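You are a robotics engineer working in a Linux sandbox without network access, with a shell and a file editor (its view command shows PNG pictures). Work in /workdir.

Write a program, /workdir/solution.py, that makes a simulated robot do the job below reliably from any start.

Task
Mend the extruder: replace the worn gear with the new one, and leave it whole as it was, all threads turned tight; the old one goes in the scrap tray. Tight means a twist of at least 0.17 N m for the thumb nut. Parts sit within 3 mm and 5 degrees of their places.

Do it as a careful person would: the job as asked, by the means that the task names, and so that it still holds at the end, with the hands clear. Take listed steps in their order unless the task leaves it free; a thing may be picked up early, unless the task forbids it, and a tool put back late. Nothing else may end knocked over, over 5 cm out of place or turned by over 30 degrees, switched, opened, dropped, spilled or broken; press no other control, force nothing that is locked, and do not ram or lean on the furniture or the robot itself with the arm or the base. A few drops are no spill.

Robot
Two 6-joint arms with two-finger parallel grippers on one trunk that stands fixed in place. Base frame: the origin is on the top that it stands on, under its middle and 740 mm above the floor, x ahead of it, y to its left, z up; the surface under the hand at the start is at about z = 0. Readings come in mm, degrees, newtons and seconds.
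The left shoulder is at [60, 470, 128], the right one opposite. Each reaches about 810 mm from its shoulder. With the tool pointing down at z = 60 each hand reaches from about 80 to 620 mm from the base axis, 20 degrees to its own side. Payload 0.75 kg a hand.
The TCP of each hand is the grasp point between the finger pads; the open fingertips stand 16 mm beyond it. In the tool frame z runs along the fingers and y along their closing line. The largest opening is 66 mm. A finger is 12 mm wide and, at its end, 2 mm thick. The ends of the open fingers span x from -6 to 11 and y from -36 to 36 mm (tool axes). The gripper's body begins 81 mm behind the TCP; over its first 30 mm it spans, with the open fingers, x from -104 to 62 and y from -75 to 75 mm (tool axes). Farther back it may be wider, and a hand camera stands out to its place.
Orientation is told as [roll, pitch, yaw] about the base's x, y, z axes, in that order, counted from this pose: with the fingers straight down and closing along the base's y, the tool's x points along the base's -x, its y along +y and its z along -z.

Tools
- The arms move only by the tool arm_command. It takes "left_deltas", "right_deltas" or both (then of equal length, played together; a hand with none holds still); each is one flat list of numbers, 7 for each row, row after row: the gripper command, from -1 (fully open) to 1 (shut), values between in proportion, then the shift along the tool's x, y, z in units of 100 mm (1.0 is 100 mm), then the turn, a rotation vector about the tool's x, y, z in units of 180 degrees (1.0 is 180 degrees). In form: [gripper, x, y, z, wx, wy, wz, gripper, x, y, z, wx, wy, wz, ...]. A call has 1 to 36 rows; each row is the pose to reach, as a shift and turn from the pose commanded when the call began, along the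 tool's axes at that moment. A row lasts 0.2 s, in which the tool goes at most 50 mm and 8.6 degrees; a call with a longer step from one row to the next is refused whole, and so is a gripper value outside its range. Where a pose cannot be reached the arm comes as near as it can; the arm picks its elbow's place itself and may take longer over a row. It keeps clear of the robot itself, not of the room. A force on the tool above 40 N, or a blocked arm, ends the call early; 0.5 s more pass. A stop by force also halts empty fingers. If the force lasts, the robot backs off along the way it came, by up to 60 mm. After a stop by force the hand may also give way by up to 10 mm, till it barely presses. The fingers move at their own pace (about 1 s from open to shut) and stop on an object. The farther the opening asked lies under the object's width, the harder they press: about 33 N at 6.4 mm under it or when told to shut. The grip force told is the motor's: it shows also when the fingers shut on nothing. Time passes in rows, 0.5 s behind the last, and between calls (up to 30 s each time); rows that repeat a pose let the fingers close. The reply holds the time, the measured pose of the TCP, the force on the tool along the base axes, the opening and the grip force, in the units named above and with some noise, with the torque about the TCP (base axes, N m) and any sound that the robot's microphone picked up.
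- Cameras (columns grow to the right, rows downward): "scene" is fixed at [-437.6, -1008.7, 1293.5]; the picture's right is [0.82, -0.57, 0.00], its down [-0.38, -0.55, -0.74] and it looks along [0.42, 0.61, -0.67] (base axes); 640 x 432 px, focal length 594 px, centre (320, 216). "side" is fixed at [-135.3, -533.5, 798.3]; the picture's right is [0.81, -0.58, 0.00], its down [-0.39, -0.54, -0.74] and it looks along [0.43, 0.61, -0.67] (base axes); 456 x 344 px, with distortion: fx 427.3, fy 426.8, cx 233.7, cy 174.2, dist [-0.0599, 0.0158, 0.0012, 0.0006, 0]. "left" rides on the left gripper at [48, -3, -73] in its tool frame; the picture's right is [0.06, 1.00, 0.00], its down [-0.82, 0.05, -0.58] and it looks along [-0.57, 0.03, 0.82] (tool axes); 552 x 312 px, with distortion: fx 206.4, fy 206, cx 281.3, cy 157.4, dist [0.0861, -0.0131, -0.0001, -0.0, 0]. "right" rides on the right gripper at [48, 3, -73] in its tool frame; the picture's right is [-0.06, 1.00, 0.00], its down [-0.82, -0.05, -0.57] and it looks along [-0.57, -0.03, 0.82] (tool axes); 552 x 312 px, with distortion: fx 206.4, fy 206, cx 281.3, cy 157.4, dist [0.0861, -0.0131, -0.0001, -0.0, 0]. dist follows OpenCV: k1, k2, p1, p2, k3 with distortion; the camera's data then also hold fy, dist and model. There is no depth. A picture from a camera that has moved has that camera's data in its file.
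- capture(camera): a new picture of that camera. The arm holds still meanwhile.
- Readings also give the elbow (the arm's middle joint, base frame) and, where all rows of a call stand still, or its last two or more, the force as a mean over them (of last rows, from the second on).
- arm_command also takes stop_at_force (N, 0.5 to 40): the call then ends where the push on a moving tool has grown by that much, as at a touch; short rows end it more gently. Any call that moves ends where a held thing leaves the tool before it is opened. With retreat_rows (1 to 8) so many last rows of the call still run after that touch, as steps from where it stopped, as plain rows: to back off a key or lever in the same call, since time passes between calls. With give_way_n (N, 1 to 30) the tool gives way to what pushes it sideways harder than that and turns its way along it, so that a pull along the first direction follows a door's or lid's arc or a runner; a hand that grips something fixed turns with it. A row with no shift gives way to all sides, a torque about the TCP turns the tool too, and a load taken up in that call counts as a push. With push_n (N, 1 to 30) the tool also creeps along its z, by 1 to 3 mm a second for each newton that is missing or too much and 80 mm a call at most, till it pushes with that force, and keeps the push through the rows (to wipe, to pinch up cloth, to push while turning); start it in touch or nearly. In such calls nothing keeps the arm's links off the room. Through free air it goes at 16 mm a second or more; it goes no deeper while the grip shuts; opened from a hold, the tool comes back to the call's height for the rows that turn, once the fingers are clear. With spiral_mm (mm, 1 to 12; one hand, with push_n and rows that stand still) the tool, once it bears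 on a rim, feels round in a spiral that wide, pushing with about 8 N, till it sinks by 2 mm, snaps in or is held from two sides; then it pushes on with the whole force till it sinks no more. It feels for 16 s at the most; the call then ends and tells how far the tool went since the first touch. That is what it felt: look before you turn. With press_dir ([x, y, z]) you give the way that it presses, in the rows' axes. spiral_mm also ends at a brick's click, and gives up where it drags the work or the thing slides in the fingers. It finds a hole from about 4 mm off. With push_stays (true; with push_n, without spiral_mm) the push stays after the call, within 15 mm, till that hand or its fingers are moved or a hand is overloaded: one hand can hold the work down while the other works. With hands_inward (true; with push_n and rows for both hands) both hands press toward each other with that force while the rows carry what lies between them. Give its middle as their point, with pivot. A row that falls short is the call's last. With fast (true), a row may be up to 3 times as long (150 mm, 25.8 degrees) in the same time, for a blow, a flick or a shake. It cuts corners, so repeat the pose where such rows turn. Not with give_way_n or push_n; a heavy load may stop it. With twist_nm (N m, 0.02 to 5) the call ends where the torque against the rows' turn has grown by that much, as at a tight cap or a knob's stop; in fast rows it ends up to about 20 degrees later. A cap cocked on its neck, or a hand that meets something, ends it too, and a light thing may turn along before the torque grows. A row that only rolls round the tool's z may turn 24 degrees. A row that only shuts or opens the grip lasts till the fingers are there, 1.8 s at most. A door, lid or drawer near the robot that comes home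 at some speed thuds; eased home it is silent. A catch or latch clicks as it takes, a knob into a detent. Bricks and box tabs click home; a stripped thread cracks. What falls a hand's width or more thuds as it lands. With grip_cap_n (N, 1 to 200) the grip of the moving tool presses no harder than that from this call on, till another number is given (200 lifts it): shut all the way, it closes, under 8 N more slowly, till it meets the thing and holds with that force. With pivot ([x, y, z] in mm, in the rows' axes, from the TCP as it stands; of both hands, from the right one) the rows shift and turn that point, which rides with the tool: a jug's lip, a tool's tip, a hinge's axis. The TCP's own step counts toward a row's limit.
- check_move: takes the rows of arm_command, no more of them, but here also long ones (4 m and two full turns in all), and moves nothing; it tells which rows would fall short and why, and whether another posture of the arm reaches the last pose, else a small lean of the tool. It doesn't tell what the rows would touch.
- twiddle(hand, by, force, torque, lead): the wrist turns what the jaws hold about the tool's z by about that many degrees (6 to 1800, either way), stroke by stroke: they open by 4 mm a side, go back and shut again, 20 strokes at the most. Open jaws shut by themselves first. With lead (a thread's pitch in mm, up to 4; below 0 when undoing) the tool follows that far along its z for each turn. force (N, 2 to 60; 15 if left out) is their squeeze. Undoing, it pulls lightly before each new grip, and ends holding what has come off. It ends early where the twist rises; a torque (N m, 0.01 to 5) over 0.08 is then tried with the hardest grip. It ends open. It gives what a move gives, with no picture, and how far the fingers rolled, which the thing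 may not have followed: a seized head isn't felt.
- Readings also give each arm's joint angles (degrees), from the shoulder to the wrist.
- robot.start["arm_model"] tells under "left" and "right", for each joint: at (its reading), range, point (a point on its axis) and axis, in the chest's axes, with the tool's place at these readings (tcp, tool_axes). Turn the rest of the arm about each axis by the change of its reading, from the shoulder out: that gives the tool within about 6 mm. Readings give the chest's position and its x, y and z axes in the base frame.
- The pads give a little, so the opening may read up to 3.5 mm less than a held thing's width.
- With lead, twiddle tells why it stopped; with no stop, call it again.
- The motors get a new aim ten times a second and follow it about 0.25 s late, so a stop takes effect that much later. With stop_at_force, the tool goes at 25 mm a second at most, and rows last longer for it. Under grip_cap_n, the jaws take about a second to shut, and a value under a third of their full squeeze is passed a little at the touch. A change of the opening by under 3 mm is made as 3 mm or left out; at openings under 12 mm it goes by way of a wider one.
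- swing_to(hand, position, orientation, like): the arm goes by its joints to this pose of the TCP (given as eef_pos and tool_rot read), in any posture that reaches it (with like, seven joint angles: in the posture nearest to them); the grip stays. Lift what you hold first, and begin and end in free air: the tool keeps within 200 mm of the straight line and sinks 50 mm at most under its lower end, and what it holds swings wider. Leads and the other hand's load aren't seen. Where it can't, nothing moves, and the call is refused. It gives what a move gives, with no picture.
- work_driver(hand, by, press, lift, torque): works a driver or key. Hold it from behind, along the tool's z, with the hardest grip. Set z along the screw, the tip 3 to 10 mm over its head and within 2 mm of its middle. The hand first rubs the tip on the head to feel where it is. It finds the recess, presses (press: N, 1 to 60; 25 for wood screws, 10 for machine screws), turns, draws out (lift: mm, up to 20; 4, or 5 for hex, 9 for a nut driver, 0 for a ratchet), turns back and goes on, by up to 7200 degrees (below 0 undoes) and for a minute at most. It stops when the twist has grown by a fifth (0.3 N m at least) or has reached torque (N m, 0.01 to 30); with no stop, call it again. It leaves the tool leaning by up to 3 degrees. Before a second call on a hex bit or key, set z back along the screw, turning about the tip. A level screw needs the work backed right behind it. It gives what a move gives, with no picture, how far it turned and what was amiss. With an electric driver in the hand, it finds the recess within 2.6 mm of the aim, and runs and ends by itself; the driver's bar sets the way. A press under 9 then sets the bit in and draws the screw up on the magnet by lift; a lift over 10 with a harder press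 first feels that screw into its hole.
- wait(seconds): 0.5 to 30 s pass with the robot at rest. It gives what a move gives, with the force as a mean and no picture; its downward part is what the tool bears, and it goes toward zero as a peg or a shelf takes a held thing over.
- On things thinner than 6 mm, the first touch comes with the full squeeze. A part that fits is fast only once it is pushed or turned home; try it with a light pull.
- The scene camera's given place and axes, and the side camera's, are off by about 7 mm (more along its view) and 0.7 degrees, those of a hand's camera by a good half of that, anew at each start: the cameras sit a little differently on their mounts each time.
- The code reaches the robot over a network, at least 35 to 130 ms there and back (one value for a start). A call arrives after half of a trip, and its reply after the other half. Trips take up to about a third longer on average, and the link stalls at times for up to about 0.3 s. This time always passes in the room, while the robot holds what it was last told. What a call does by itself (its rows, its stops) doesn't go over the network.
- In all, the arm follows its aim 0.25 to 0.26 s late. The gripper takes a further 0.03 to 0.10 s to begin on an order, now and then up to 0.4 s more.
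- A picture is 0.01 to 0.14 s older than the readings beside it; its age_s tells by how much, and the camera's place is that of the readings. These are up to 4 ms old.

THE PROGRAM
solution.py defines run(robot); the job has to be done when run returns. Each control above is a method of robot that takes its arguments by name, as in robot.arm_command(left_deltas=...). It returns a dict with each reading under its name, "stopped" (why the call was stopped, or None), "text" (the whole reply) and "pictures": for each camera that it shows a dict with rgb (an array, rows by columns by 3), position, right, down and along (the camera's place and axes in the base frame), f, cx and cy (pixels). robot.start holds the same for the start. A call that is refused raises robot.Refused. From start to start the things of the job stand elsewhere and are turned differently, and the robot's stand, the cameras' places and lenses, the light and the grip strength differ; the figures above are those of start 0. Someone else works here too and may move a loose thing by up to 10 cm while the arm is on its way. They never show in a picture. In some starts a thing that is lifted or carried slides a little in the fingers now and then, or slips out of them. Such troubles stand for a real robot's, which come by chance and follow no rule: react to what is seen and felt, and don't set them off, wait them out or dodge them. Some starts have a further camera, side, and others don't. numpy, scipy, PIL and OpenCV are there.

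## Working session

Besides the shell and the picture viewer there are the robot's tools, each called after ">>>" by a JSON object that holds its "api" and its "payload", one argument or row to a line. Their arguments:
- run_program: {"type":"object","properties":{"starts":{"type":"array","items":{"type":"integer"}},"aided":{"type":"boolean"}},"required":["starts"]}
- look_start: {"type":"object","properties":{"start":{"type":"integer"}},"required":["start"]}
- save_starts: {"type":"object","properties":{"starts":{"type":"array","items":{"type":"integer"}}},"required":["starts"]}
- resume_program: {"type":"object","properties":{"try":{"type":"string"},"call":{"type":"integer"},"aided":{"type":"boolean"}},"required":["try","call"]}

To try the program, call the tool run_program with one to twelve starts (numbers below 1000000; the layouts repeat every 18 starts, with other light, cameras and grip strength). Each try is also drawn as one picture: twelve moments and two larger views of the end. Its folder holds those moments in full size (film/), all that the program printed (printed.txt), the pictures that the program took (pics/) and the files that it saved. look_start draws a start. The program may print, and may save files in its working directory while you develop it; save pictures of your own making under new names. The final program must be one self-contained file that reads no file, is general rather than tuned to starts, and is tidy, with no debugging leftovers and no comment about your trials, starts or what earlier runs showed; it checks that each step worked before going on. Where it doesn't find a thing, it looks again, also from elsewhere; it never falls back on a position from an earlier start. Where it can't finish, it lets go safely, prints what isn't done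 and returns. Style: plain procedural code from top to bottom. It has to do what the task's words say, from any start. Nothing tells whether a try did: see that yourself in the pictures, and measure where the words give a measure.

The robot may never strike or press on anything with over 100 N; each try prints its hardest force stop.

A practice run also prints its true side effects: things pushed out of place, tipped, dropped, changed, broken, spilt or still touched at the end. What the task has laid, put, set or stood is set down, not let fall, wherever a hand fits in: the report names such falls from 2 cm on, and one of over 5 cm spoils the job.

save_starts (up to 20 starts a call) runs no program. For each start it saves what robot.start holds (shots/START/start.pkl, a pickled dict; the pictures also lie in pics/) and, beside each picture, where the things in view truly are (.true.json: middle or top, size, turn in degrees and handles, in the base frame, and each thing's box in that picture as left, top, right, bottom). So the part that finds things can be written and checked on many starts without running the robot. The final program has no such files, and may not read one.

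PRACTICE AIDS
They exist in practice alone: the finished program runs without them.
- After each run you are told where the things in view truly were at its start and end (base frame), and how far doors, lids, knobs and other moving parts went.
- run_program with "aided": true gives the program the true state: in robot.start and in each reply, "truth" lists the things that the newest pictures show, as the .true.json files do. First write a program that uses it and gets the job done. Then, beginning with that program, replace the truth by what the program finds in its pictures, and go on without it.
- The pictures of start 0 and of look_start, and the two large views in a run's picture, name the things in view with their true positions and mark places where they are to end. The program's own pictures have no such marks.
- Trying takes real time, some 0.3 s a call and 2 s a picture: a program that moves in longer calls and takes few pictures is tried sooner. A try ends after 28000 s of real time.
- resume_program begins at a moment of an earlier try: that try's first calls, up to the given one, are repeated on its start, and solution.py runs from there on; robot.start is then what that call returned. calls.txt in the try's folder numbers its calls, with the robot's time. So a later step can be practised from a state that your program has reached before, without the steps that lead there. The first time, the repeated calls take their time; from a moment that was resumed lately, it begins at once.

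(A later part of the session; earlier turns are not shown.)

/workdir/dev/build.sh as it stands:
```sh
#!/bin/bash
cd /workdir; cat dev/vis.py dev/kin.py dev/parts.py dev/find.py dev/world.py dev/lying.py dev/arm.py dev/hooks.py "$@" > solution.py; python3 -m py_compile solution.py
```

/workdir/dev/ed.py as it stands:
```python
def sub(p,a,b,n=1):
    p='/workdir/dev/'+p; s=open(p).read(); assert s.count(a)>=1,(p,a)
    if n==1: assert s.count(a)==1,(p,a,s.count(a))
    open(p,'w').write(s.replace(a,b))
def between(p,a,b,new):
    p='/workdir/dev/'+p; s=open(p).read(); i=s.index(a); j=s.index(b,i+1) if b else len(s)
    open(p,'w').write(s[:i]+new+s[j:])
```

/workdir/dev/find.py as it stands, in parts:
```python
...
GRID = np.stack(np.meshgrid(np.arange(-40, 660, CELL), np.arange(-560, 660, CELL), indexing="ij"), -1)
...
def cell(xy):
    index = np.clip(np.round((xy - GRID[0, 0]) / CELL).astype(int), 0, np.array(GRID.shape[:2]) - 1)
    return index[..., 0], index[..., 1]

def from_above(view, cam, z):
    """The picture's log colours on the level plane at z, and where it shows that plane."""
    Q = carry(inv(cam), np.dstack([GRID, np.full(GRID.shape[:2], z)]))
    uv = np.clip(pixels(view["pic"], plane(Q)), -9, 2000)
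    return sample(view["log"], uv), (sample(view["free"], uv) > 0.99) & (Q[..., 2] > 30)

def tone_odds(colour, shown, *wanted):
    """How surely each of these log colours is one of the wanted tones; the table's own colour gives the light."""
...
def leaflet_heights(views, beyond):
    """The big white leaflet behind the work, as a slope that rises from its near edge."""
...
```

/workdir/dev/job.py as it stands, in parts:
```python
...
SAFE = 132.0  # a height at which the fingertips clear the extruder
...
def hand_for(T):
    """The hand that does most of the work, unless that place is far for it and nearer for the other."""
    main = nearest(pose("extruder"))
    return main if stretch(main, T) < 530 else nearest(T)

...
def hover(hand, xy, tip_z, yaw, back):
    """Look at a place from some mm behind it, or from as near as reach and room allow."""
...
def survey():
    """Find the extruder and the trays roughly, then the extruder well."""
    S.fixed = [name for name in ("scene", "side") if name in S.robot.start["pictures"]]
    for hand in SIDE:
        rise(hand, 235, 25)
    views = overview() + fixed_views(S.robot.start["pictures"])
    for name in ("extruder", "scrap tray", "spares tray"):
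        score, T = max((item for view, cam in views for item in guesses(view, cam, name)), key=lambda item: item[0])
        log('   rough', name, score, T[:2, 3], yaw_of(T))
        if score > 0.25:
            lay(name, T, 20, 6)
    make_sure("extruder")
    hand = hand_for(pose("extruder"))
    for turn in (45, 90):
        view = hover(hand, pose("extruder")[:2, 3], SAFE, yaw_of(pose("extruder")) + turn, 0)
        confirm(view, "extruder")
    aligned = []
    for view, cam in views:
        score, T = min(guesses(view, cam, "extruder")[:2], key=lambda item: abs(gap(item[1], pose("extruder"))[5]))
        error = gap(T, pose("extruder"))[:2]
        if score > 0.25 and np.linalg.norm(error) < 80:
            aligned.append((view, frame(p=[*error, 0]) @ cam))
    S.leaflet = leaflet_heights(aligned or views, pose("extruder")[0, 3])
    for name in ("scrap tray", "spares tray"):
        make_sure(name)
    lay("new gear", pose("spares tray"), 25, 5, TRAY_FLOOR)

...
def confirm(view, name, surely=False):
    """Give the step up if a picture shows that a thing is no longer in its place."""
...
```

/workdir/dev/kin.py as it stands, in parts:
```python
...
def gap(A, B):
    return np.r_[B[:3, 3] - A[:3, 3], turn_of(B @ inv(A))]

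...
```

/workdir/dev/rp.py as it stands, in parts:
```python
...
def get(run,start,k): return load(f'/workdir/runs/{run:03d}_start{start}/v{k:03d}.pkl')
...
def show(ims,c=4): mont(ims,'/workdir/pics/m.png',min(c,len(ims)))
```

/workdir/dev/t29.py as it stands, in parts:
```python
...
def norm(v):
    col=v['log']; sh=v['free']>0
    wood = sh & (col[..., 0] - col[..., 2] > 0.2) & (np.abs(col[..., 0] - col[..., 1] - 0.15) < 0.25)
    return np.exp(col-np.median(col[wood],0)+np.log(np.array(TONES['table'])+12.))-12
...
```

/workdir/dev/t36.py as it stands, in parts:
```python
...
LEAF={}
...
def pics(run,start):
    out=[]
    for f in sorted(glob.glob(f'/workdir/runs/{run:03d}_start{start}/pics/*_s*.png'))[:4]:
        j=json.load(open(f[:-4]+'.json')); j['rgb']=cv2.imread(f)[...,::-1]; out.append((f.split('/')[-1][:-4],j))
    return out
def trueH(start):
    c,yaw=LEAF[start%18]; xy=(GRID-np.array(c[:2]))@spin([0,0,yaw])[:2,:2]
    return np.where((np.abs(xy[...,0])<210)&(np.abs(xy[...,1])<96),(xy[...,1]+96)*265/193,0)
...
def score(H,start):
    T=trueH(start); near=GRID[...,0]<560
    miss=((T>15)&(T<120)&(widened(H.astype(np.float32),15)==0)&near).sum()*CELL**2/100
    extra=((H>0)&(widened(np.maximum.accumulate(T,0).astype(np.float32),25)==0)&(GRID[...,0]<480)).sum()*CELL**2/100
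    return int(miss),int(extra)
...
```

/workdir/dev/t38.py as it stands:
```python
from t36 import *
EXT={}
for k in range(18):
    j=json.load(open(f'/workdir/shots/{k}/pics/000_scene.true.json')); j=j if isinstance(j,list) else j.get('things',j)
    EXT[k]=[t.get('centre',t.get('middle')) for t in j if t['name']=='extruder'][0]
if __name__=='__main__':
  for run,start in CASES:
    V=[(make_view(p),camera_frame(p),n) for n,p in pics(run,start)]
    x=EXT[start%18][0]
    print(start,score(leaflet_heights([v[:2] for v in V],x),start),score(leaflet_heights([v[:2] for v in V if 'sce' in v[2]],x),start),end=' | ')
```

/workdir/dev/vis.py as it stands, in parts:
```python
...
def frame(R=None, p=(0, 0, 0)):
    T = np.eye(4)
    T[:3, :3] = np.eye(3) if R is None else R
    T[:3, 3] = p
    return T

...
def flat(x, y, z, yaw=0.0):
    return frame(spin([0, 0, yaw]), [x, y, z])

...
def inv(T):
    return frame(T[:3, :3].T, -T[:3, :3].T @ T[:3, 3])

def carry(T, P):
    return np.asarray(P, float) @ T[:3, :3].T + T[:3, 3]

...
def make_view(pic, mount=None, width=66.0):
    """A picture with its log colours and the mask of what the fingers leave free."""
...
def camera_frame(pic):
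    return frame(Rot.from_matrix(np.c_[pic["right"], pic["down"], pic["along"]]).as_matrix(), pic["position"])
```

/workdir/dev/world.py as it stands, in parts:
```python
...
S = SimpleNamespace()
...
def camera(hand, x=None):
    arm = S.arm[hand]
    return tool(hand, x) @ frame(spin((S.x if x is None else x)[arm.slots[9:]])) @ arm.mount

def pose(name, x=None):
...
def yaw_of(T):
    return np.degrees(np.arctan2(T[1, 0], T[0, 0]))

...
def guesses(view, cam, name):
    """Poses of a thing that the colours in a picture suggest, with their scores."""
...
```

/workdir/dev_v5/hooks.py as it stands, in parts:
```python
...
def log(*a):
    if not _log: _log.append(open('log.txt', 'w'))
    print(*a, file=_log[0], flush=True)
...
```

```bash
cd /workdir/dev; grep -v '^[0-9]' ../runs/029_start41/log.txt | head -30; grep -n "def make_view" -A32 vis.py; cat arm.py
```

```text
   rough extruder 0.6963180786010352 [257.7  55.5] -127.50000000000001
   rough scrap tray 0.9752223162640636 [ 277.5 -217.5] 15.000000000000002
   rough spares tray 0.7153438812943402 [282.5 397.5] 0.0
  v1 extruder NO good 0.39 n 61 sur 2.6 d [29.9  1.4  0.4 -0.  -0.5  2.8]
  v1 extruder ok good 0.92 n 160 sur 1.0 d [-1.4  1.3 -0.4  0.9 -0.8  1.9]
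  v1 extruder ok good 0.92 n 160 sur 1.0 d [-1.4  1.3 -0.4  0.9 -0.8  1.9]
  v2 extruder ok good 0.87 n 212 sur 1.2 d [-1.1  0.6  0.2  0.2  0.1 -0.1]
  v3 extruder ok good 0.93 n 261 sur 1.5 d [ 0.2 -0.3  0.  -0.1 -0.  -0. ]
  v4 scrap tray ok good 0.98 n 96 sur 2.0 d [ 0.3 -1.1 -2.5 -0.5 -1.4 -3.1]
  v4 scrap tray ok good 0.98 n 96 sur 2.0 d [ 0.3 -1.1 -2.5 -0.5 -1.4 -3.1]
  v5 spares tray ok good 0.66 n 63 sur 2.1 d [ 1.2  0.6 -3.3  0.1  0.3 -0.3]
  v5 spares tray ok good 0.66 n 63 sur 2.1 d [ 1.2  0.6 -3.3  0.1  0.3 -0.3]
  v5 spares tray ok good 0.70 n 67 sur 2.2 d [ 1.2  0.7 -3.4  0.1  0.4 -0.3]
== survey_ 36.4
  v6 extruder ok good 0.90 n 229 sur 0.9 d [ 0.2  0.5  0.6  0.1 -0.   0.1]
  v7 extruder ok good 0.88 n 197 sur 1.1 d [-0.1  0.1  0.3  0.   0.   0. ]
  v8 extruder ok good 0.86 n 231 sur 2.0 d [-0.3 -0.2 -0.1 -0.1  0.  -0. ]
  v9 extruder ok good 0.83 n 298 sur 1.3 d [ 0.1 -0.1  0.   0.   0.1  0. ]
  v10 knob ok good 0.76 n 45 sur 0.4 d [ 0.  -0.  -0.1  0.9 -0.  -0. ]
   hold [-0.2 -0.   0.1] [ 0.  -0.9  0. ]
   spot knob [172.5 152.5] wrist -49.510799443713296 clear [30.] cost 153.08649883991475
  v11 knob ok good 0.83 n 49 sur 0.4 d [ 0.  -0.1 -0.   0.7 -0.  -0. ]
   hold [-0.1 -0.   0. ] [ 0.  -0.7  0. ]
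   down [171.1 151.9   0.4] 0.3668422593242065
  v12 knob ok good 0.95 n 57 sur 0.3 d [ 0.2 -0.1  0.4 -0.   0.3 -0. ]
== take_off_knob 71.0
  v13 extruder ok good 0.90 n 212 sur 0.6 d [-0.4 -0.5  0.1  0.   0.  -0.1]
  v14 extruder ok good 0.89 n 200 sur 2.3 d [0.  0.5 0.4 0.1 0.  0.1]
  v15 extruder ok good 0.80 n 234 sur 1.7 d [-0.  -0.3 -0.2 -0.   0.1  0. ]
  v16 extruder ok good 0.86 n 237 sur 0.9 d [ 0.1  0.2 -0.1 -0.   0.  -0. ]
273:def make_view(pic, mount=None, width=66.0):
274-    """A picture with its log colours and the mask of what the fingers leave free."""
275-    rgb = np.asarray(pic["rgb"], np.float32)
276-    free = np.zeros(rgb.shape[:2], np.uint8)
277-    free[3:-3, 3:-3] = 1
278-    if mount is not None:
279-        for side in (-1, 1):
280-            a, b, c, d = FINGER * [1, side, 1] + [0, side * width / 2, 0]
281-            hub = np.array([21, side * (width / 2 + 8), -38.0])
282-            path = [b + 1.4 * (d - b), b, a, a + 0.8 * (c - a), hub, hub + [0, side * 45, 0]]
283-            path = np.vstack([np.linspace(p, q, 12) for p, q in zip(path, path[1:])])
284-            uv = np.clip(pixels(pic, plane(carry(inv(mount), path))), -900, 1500)
285-            edge = pic["cx"] + side * 900
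286-            uv = np.vstack([uv, [edge, uv[-1, 1]], [edge, 900], [uv[0, 0], 900]])
287-            cv2.fillPoly(free, [np.round(uv).astype(np.int32)], 0)
288-        free = cv2.erode(free, np.ones((5, 5), np.uint8))
289-    return dict(pic=pic, rgb=rgb, log=np.log(rgb + 12), free=free.astype(np.float32))
290-
291-def finger_edges(width):
292-    """Points on the fingers' edges in the tool's frame, and the way that each edge runs."""
293-    P, D = [], []
294-    for side in (-1, 1):
295-        V = FINGER * [1, side, 1] + [0, side * width / 2, 0]
296-        for a, b, t, sign in ((0, 2, np.linspace(0.04, 0.7, 22), side), (0, 1, np.linspace(0.15, 0.85, 10), -side),
297-                              (1, 3, np.linspace(0.04, 0.8, 26), -side)):
298-            P.append(V[a] + t[:, None] * (V[b] - V[a]))
299-            D.append(np.tile(sign * unit(V[b] - V[a]), (len(t), 1)))
300-    return np.vstack(P), np.vstack(D)
301-
302-def fit_mount(pic, width, guess):
303-    """The camera's true place on the hand, from the outline of the fingers in its picture."""
304-    view, (P, D), f, x = make_view(pic), finger_edges(width), pic["f"], np.zeros(6)
305-    W = np.diag(1 / np.array([4, 4, 4, 0.5, 0.5, 0.5]) ** 2)
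# ---------------------------------------------------------------- the arms

TIP = 16.3
STIFF = np.array([1e9, 4.0, 4.0, 1e9, 2.5, 1e9])  # N m for each degree, of the joints whose give matters
PLAY = np.array([0.15, 0.35, 0.28, 0.1, 0.14, 0.1])  # degrees that friction takes

    """A step didn't work and may be tried anew."""

def width(hand):
    return S.now[hand + "_width"]

def held_by(hand):
    return next((name for name, thing in S.thing.items() if thing.state == hand), None)

def command(hand, rows, end, **options):
    """One call of the arm. It notices a part that has left the fingers, and a stop that wasn't asked for."""
    reply = S.robot.arm_command(**{hand + "_deltas": rows}, **options)
    S.now.update(reply)
    read_joints()
    arm, reply["short"] = S.arm[hand], "out of reach" in reply["text"]
    if reply["stopped"] or reply["short"]:
        arm.aim = read_tool(S.now, hand)
    else:
        arm.aim = chain(arm.model, S.chest, arm.q + lag(hand))[0] if "push_n" in options else end
    trace(hand, options, reply)
    name = held_by(hand)
    if name and width(hand) < S.thing[name].across - 4:
        lose(name)
        raise Again(f"the {name} slipped out of the fingers")
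    if reply["stopped"] and not options:
        S.thing["extruder"].seen_by.clear()
        raise Again(f"the {hand} hand was stopped on its way")
    return reply

def part_way(A, g, t):
    return frame(spin(g[3:] * t) @ A[:3, :3], A[:3, 3] + g[:3] * t)

def rows_for(hand, poses):
    steps = inv(S.arm[hand].aim) @ np.array(poses)
    return [float(v) for D in steps for v in (S.arm[hand].grip, *(D[:3, 3] / 100), *(turn_of(D) / 180))]

def play(hand, poses, **options):
    """Run rows through poses given as the arm reads them."""
    path = []
    for A, B in zip([S.arm[hand].aim, *poses], poses):
        g = gap(A, B)
        n = int(max(np.linalg.norm(g[:3]) / 45, np.linalg.norm(g[3:]) / 8.4)) + 1
        path += [part_way(A, g, k / n) for k in range(1, n + 1)]
    for k in range(0, len(path), 36):
        reply = command(hand, rows_for(hand, path[k:k + 36]), path[k:k + 36][-1], **options)
        if reply["stopped"] or reply["short"]:
            break
    return reply

def joints_for(hand, T):
    """The joint readings at which the tool truly stands at T."""
    arm = S.arm[hand]
    return solve(arm.model, S.chest + S.x[arm.slots[6:9]], T, arm.q + bias(hand)) - bias(hand)

def reachable(hand, T):
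    """Whether the arm gets there within its joints' ranges, with a bent wrist and well clear of the robot's body."""
    arm, q = S.arm[hand], joints_for(hand, T)
    there = chain(arm.model, S.chest + S.x[arm.slots[6:9]], q + bias(hand))[0]
    q, (low, high) = (q + 180) % 360 - 180, np.array(arm.model["range"])[JOINTS].T
    if np.abs(gap(there, T)).max() > 0.5 or (q < low + 4).any() or (q > high - 4).any() or q[4] < 20:
        return False
    way = [raised(chain(arm.model, S.chest, arm.q + k * (q - arm.q))[0], 40) for k in (0.25, 0.5, 0.75, 1)]
    way += [flat(x, y, -48) @ way[3] for x, y in ((4, 0), (0, 4), (-4, 0), (0, -4))]
    text = S.robot.check_move(**{hand + "_deltas": rows_for(hand, way)})["text"]
    if text != "every row is in reach": log('   check', hand, T[:3, 3], text[:150])
    return "would meet" not in text

def aim_for(hand, T):
    return chain(S.arm[hand].model, S.chest, joints_for(hand, T))[0]

def move(hand, T, mm):
    """Go straight to a true pose nearby, by so many mm a row."""
    aim = S.arm[hand].aim
    g = gap(aim, aim_for(hand, T))
    n = int(np.linalg.norm(g[:3]) / mm) + 1
    return play(hand, [part_way(aim, g, min(k, n) / n) for k in range(1, n + 2)])

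def shift(hand, up, mm=5.0, **options):
    """Raise or lower the aim."""
    aim, n = S.arm[hand].aim, int(abs(up) / mm) + 1
    return play(hand, [raised(aim, up * min(k, n) / n) for k in range(1, n + 2)], **options)

def rise(hand, z, mm=10.0):
    """Go straight up till the tool is truly that high."""
    for _ in range(3):
        if tool(hand)[2, 3] < z - 1:
            shift(hand, z + 4 - tool(hand)[2, 3], mm)

def roll(hand, by, up=0.0, step=22.0, **options):
    """Turn about the tool's axis; above zero is the way that tightens."""
    arm, n = S.arm[hand], int(abs(by) / step) + 1
    rows = [float(v) for t in np.arange(1, n + 1) / n for v in (arm.grip, 0, 0, -up * t / 100, 0, 0, by * t / 180)]
    return command(hand, rows, arm.aim @ flat(0, 0, -up, by), **options)

def lag(hand):
    """How far each motor's aim lies ahead of its joint, from the torque that it tells."""
    J = chain(S.arm[hand].model, S.chest, S.arm[hand].q)[1]
    F = np.array(S.now[hand + "_wrist_force"])
    M = np.array(S.now[hand + "_moment"]) + np.cross([0, 0, 0.2], F)
    return -(np.degrees(J[:3]).T @ F / 1000 + J[3:].T @ M) / STIFF

def coax(hand, T):
    """One step toward T, with each joint's aim led by what its friction takes."""
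    arm, g = S.arm[hand], gap(tool(hand), T)
    g[:3] *= min(1, 10 / (np.linalg.norm(g[:3]) + 1e-9))
    weight = np.array([1, 1, 0.6, 0.8, 0.8, 1.0])
    A = chain(arm.model, S.chest, arm.q + bias(hand))[1] * weight[:, None]
    want = np.linalg.solve(A.T @ A + np.diag([0.3, 1.5, 1.0, 0.1, 0.1, 0.01]), A.T @ (weight * g))
    ahead = np.where(STIFF < 10, PLAY * np.clip(want / 0.08, -1, 1) - lag(hand), 0)
    aimed = solve(arm.model, S.chest, arm.aim, arm.q)
    return play(hand, [chain(arm.model, S.chest, aimed + want + 0.7 * ahead)[0]] * 3)

def ease(hand):
    """Take the strain off the motors, so that the tool neither pushes nor creeps."""
    arm = S.arm[hand]
    play(hand, [chain(arm.model, S.chest, solve(arm.model, S.chest, arm.aim, arm.q) - lag(hand))[0]] * 2)

def settle(hand, T, across=0.5, along=1.0, tries=10):
    """Work the joints through their friction till the tool stands at T."""
    for _ in range(tries):
        g = gap(tool(hand), T)
        there = np.hypot(*g[:2]) < across and abs(g[2]) < along and np.abs(g[3:]).max() < 0.8
        if there or np.linalg.norm(S.now[hand + "_wrist_force"]) > 28:
            break
        coax(hand, T)

def open_to(hand, mm):
    arm = S.arm[hand]
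    arm.grip = float(np.clip(1 - mm / 33.0, -1, 1))
    play(hand, [arm.aim])

def press(hand, newtons, **options):
    play(hand, [S.arm[hand].aim] * 8, push_n=newtons, **options)
    ease(hand)

def upright(x, y, tip_z, yaw):
    """The tool pointing down with its fingertips there."""
    return flat(x, y, tip_z + TIP, yaw) @ frame(DOWN)

def tips(hand):
    return carry(tool(hand), [0, 0, TIP])

def heading(T):
    """The yaw of a tool that points down."""
    return yaw_of(T @ frame(DOWN))
```

```bash
cd /workdir/dev; cat > t39.py <<'EOF'
from t38 import *
ims=[]
for run,start in [(29,s) for s in range(30,42)]+[(38,s) for s in (43,44,48,49,51,52)]+[(22,s) for s in range(18,30)]:
    V=[(make_view(p),camera_frame(p),n) for n,p in pics(run,start)]
    hv=[]
    for k in range(1,12):
        try: v=get(run,start,k)
        except Exception as e: continue
        if v['tag']!='extruder': break
        hv.append((v,camera(v['hand'])))
    hv=hv[-2:]
    x=EXT[start%18][0]
    sc=[v[:2] for v in V if 'sce' in v[2]]
    H=leaflet_heights(sc+hv,x)
    print(start,score(leaflet_heights(hv,x),start),score(H,start),score(leaflet_heights([v[:2] for v in V]+hv,x),start),end=' | ')
    if start in (30,34,37,40,41,43,22,27):
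        col,shown=from_above(*hv[-1],0); im=np.clip(np.exp(col)-12,0,255).astype(np.uint8)[...,::-1].copy(); im[~shown]=0
        im[(H>0)&(np.indices(H.shape).sum(0)%6==0)]=(0,0,255); T=trueH(start); im[(T>0)&(T<12)]=(255,0,0); ims.append(im)
show(ims,4)
EOF
python3 t39.py
```

```text
30 (0, 1) (0, 1) (0, 1) | 31 (122, 0) (0, 3) (0, 3) | 32 (77, 0) (1, 9) (0, 9) | 33 (80, 0) (0, 0) (0, 0) | 34 (0, 0) (0, 1) (0, 10) | 35 (80, 3) (0, 3) (0, 3) | 36 (0, 0) (0, 0) (0, 0) | 37 (153, 4) (59, 8) (0, 8) | 38 (53, 0) (1, 0) (0, 0) | 39 (142, 0) (0, 4) (0, 4) | 40 (61, 0) (20, 0) (0, 0) | 41 (0, 0) (0, 2) (0, 2) | 43 (29, 13) (7, 50) (7, 57) | 44 (70, 0) (0, 0) (0, 0) | 48 (0, 1) (0, 1) (0, 1) | 49 (123, 0) (0, 4) (0, 4) | 51 (76, 0) (0, 0) (0, 0) | 52 (0, 0) (0, 2) (0, 2) | 18 (0, 0) (0, 0) (0, 0) | 19 (151, 7) (0, 8) (0, 8) | 20 (49, 0) (0, 0) (0, 0) | 21 (130, 0) (0, 2) (0, 2) | 22 (62, 0) (55, 0) (0, 0) | 23 (138, 0) (0, 10) (0, 10) | 24 (0, 0) (0, 0) (0, 0) | 25 (0, 33) (0, 94) (0, 94) | 26 (70, 0) (3, 0) (0, 0) | 27 (0, 0) (0, 0) (0, 0) | 28 (119, 1031) (0, 1164) (0, 1204) | 29 (0, 0) (0, 0) (0, 0) | 
```

View /workdir/pics/m.png

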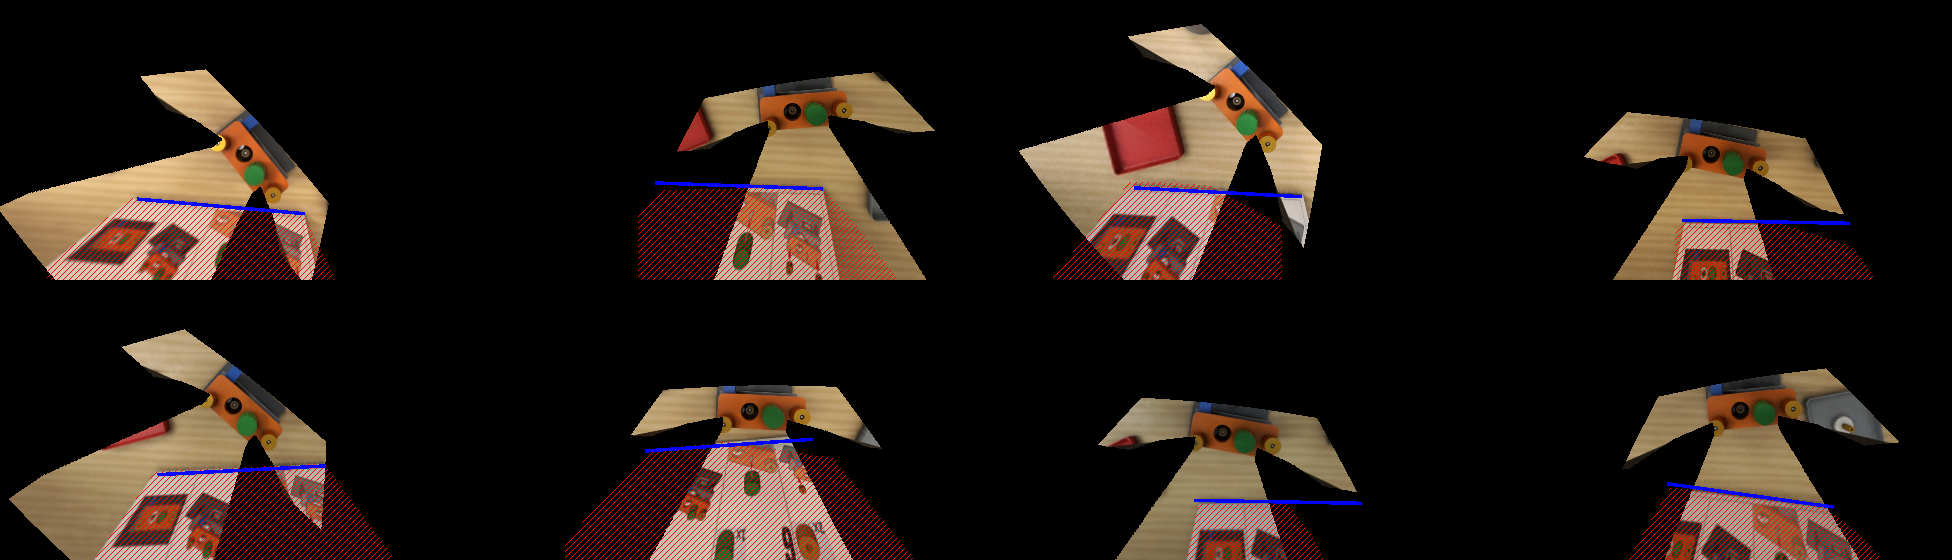

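```bash
cd /workdir/dev; python3 - <<'EOF'
from ed import *
between('find.py','def leaflet_heights',None,'''def find_leaflet(views):
    """The middle of the near edge of the big white sheet that leans back, as (score, pose)."""
    sides, ups = (-200, -170, -110, -40, 40, 110, 170, 200), (6, 20, 50, 90)
    on = [(up / 2, side, up) for side in sides for up in ups]
    off = [(up / 2, side, up) for side in (-245, -222, 222, 245) for up in ups]
    off += [(-ahead, side, 0) for side in sides for ahead in (8, 22)]
    places, yaws = GRID[100::2, 100:-50:4].reshape(-1, 1, 2), np.arange(-30, 31, 2.5)
    scores = np.zeros((len(yaws), len(places)))
    for view, cam in views:
        colour, shown = from_above(view, cam, 0)
        paper = tone_odds(colour, shown, "white") - tone_odds(colour, shown, "table")
        paper, eye = np.pad(paper[1:-1, 1:-1], 1), cam[:3, 3]
        for k, yaw in enumerate(yaws):
            P = carry(flat(0, 0, 0, yaw), np.array(on + off)) - eye
            seen = paper[cell(eye[:2] - (places + P[:, :2]) * eye[2] / P[:, 2:])]
            scores[k] += seen[:, :len(on)].mean(1) - seen[:, len(on):].mean(1)
    k, i = np.unravel_index(scores.argmax(), scores.shape)
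    return scores[k, i], flat(*places[i, 0], 0, yaws[k])

def leaflet_heights(T):
    behind, aside = np.moveaxis((GRID - T[:2, 3]) @ T[:2, :2], 2, 0)
    return np.clip(2 * (behind + 5), 0, 270) * (np.abs(aside) < 225)
''')
EOF
cat > t39.py <<'EOF'
from t36 import *
import time
def err(r,start):
    c,yaw=LEAF[start%18]; T=flat(*c[:2],0,yaw+90)@flat(-96,0,0); g=inv(T)@r[1]
    return '%.1f:%d,%d,%d'%(r[0],g[0,3],g[1,3],yaw_of(g))
for run,start in [(29,s) for s in range(30,42)]+[(38,s) for s in (43,44,48,49,51,52)]+[(22,s) for s in range(18,30)]:
    V=[(make_view(p),camera_frame(p),n) for n,p in pics(run,start)]
    hv=[]
    for k in range(1,12):
        try: v=get(run,start,k)
        except Exception as e: continue
        if v['tag']!='extruder': break
        hv.append((v,camera(v['hand'])))
    hv=hv[-2:]
    sc=[v[:2] for v in V if 'sce' in v[2]]
    t=time.time(); a=find_leaflet([v[:2] for v in V]+hv); t=time.time()-t
    print(start,err(find_leaflet(hv),start),err(find_leaflet(sc+hv),start),err(a,start),'%.1fs'%t)
EOF
python3 t39.py
```

```text
30 1.8:0,-11,2 4.1:1,-21,2 5.3:1,-21,2 3.3s
31 1.7:1,4,0 4.3:1,4,0 6.1:1,4,0 3.3s
32 1.2:-22,12,8 2.5:3,-16,-1 5.1:3,-6,1 3.5s
33 1.2:-27,0,8 3.2:7,0,-1 5.3:8,-9,1 3.8s
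34 1.5:10,4,4 3.6:20,14,0 4.4:1,-6,0 3.5s
35 1.1:-6,-2,0 4.0:-6,-2,0 6.1:-6,-2,0 3.5s
36 1.4:1,0,0 4.2:1,0,0 6.3:1,0,0 3.5s
37 1.0:-5,5,0 2.7:-9,-4,0 4.5:-9,-4,0 3.4s
38 1.3:-4,-3,1 3.1:-3,6,0 5.2:1,5,1 3.3s
39 1.6:5,13,1 3.5:5,3,1 5.9:5,3,1 3.6s
40 1.2:-9,5,6 3.2:26,-24,-1 3.8:21,-14,-3 3.6s
41 1.3:-4,8,0 3.0:4,-12,0 4.6:-4,8,0 3.4s
43 1.5:-6,9,3 3.4:-2,-1,0 5.0:-2,-1,0 3.2s
44 1.6:7,-5,0 3.6:-3,3,-1 5.6:1,4,-1 3.4s
48 1.7:4,0,0 3.1:-1,8,0 5.2:-1,8,0 3.4s
49 1.6:6,4,0 3.8:-8,15,0 5.4:-3,5,1 3.4s
51 1.0:-7,0,1 3.6:-7,0,1 5.6:-2,0,1 3.1s
52 1.6:10,14,2 3.8:0,3,0 6.1:5,3,0 3.3s
18 1.4:1,0,0 3.3:6,1,0 5.5:6,1,0 3.2s
19 1.1:-4,-14,0 3.8:-19,-15,0 5.4:-14,-14,0 3.3s
20 1.3:-4,-3,1 3.6:-3,16,0 6.0:-3,16,0 3.2s
21 1.6:5,13,1 3.4:10,3,1 5.4:10,3,1 3.3s
22 1.2:-23,-5,13 3.1:20,5,-1 4.2:1,-14,1 3.3s
23 1.3:-5,-1,0 3.6:-5,-1,0 4.9:-10,-11,1 3.3s
24 1.3:5,6,1 3.4:5,6,0 5.5:6,-3,1 3.3s
25 1.7:-1,8,3 3.6:-6,9,3 5.2:-1,8,3 3.4s
26 1.6:7,-5,-1 3.5:-3,3,0 5.4:1,4,0 3.3s
27 1.3:6,5,0 3.1:6,5,0 4.4:1,4,-1 3.4s
28 1.5:-1,3,0 4.0:-7,-5,-1 5.7:-3,-16,0 3.4s
29 1.5:-3,17,-3 3.9:-3,7,0 5.4:0,-3,1 3.3s
```

```bash
cd /workdir/dev; python3 - <<'EOF'
from ed import *
between('job.py','    hand = hand_for(pose("extruder"))\n    for turn in (45, 90)','    for name in ("scrap tray", "spares tray"):\n        make_sure','''    hand, aligned = hand_for(pose("extruder")), []
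    for turn in (45, 90):
        view = hover(hand, pose("extruder")[:2, 3], SAFE, yaw_of(pose("extruder")) + turn, 0)
        confirm(view, "extruder")
        aligned.append((view, camera(hand)))
    for view, cam in views:
        score, T = min(guesses(view, cam, "extruder")[:2], key=lambda item: abs(gap(item[1], pose("extruder"))[5]))
        error = gap(T, pose("extruder"))[:2]
        aligned.append((view, frame(p=[*error, 0]) @ cam if score > 0.25 and np.linalg.norm(error) < 40 else cam))
    score, T = find_leaflet(aligned)
    log('   leaflet', score, T[:2, 3], yaw_of(T))
    S.leaflet = leaflet_heights(T) * (score > 0.7)
''')
sub('job.py','"""Find the extruder and the trays roughly, then the extruder well."""','"""Find the extruder and the trays, first roughly and then well, and the leaflet that stands behind them."""')
EOF
cat > t40.py <<'EOF'
from t36 import *
def err(r,start):
    c,yaw=LEAF[start%18]; T=flat(*c[:2],0,yaw+90)@flat(-96,0,0); g=inv(T)@r[1]
    return '%.1f:%d,%d,%d'%(r[0],g[0,3],g[1,3],yaw_of(g))
for run,start in [(29,s) for s in range(30,42)]+[(38,s) for s in (43,44,48,49,51,52)]+[(22,s) for s in range(18,30)]:
    V=[(make_view(p),camera_frame(p),n) for n,p in pics(run,start)]
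    hv=[]
    for k in range(1,12):
        try: v=get(run,start,k)
        except Exception as e: continue
        if v['tag']!='extruder': break
        hv.append((v,camera(v['hand'])))
    hv=hv[-2:]; al=[];es=[]
    for view,cam,n in V:
        score, T = min(guesses(view, cam, "extruder")[:2], key=lambda item: abs(gap(item[1], pose("extruder"))[5]))
        error = gap(T, pose("extruder"))[:2]; es.append(int(np.linalg.norm(error)) if score>.25 else -1)
        al.append((view, frame(p=[*error, 0]) @ cam if score > 0.25 and np.linalg.norm(error) < 40 else cam,n))
    print(start,es,err(find_leaflet([v[:2] for v in al if 'sce' in v[2]]+hv),start),err(find_leaflet([v[:2] for v in al]+hv),start))
EOF
python3 t40.py; ./build.sh dev/job.py
```

```text
30 [16, 5, 16, 5] 4.3:4,0,0 5.9:4,0,0
31 [11, 6, 9, 6] 4.7:1,4,0 6.2:1,4,0
32 [23, 6, -1, 6] 2.4:-1,-6,1 5.2:-2,3,1
33 [14, 8, 14, 8] 3.4:-2,0,1 5.7:-1,-9,1
34 [23, 13, 23, 12] 3.8:6,-6,0 5.9:6,-6,0
35 [9, 10, 7, 10] 4.0:-1,-2,0 6.0:-1,-2,0
36 [3, 6, 3, 6] 4.4:1,0,0 6.6:1,0,0
37 [8, 12, 8, 12] 2.8:-4,-4,0 5.4:-4,-4,0
38 [6, 9, 6, -1] 3.2:-3,6,0 5.5:1,5,0
39 [9, 7, 9, 5] 3.5:5,3,1 6.0:5,3,1
40 [29, 13, 29, 13] 3.4:15,5,1 5.2:10,5,-1
41 [16, 5, 16, 5] 3.3:-5,-1,0 5.4:-5,-1,0
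43 [2, 2, 2, 0] 3.4:-1,8,0 4.7:-2,-1,0
44 [12, 7, 12, 7] 4.0:7,-5,-1 6.3:12,-5,0
48 [17, 20, 17, 20] 3.4:0,-1,0 5.3:4,0,0
49 [16, 1, 16, 1] 4.1:1,4,0 6.2:5,-5,1
51 [6, 6, 6, 6] 3.6:-2,0,1 6.1:-2,0,1
52 [5, 6, 5, 6] 4.0:0,3,0 6.2:5,3,0
18 [3, 8, 3, 8] 3.6:1,0,0 5.8:1,0,0
19 [22, 5, 22, 5] 4.0:-4,-4,0 6.7:-4,-4,0
20 [17, 10, 17, 10] 3.7:1,5,1 6.0:-3,6,0
21 [4, 7, 4, 7] 3.7:5,3,1 5.9:10,3,1
22 [12, 23, 10, 23] 3.2:10,5,1 5.0:10,5,-1
23 [9, 14, 7, 14] 3.5:-5,-1,0 4.7:-4,8,0
24 [8, 14, 8, 14] 3.3:9,17,0 5.7:10,7,0
25 [12, 13, 12, 13] 3.8:-1,8,3 5.3:-2,-1,3
26 [18, 3, 18, 5] 3.7:7,-5,0 5.7:7,-5,0
27 [3, 15, 3, 15] 3.1:7,-4,0 4.8:7,-4,0
28 [17, 7, 17, 7] 4.3:3,3,0 6.4:3,3,0
29 [13, 4, 13, 2] 4.0:1,6,0 5.9:0,-3,0
```

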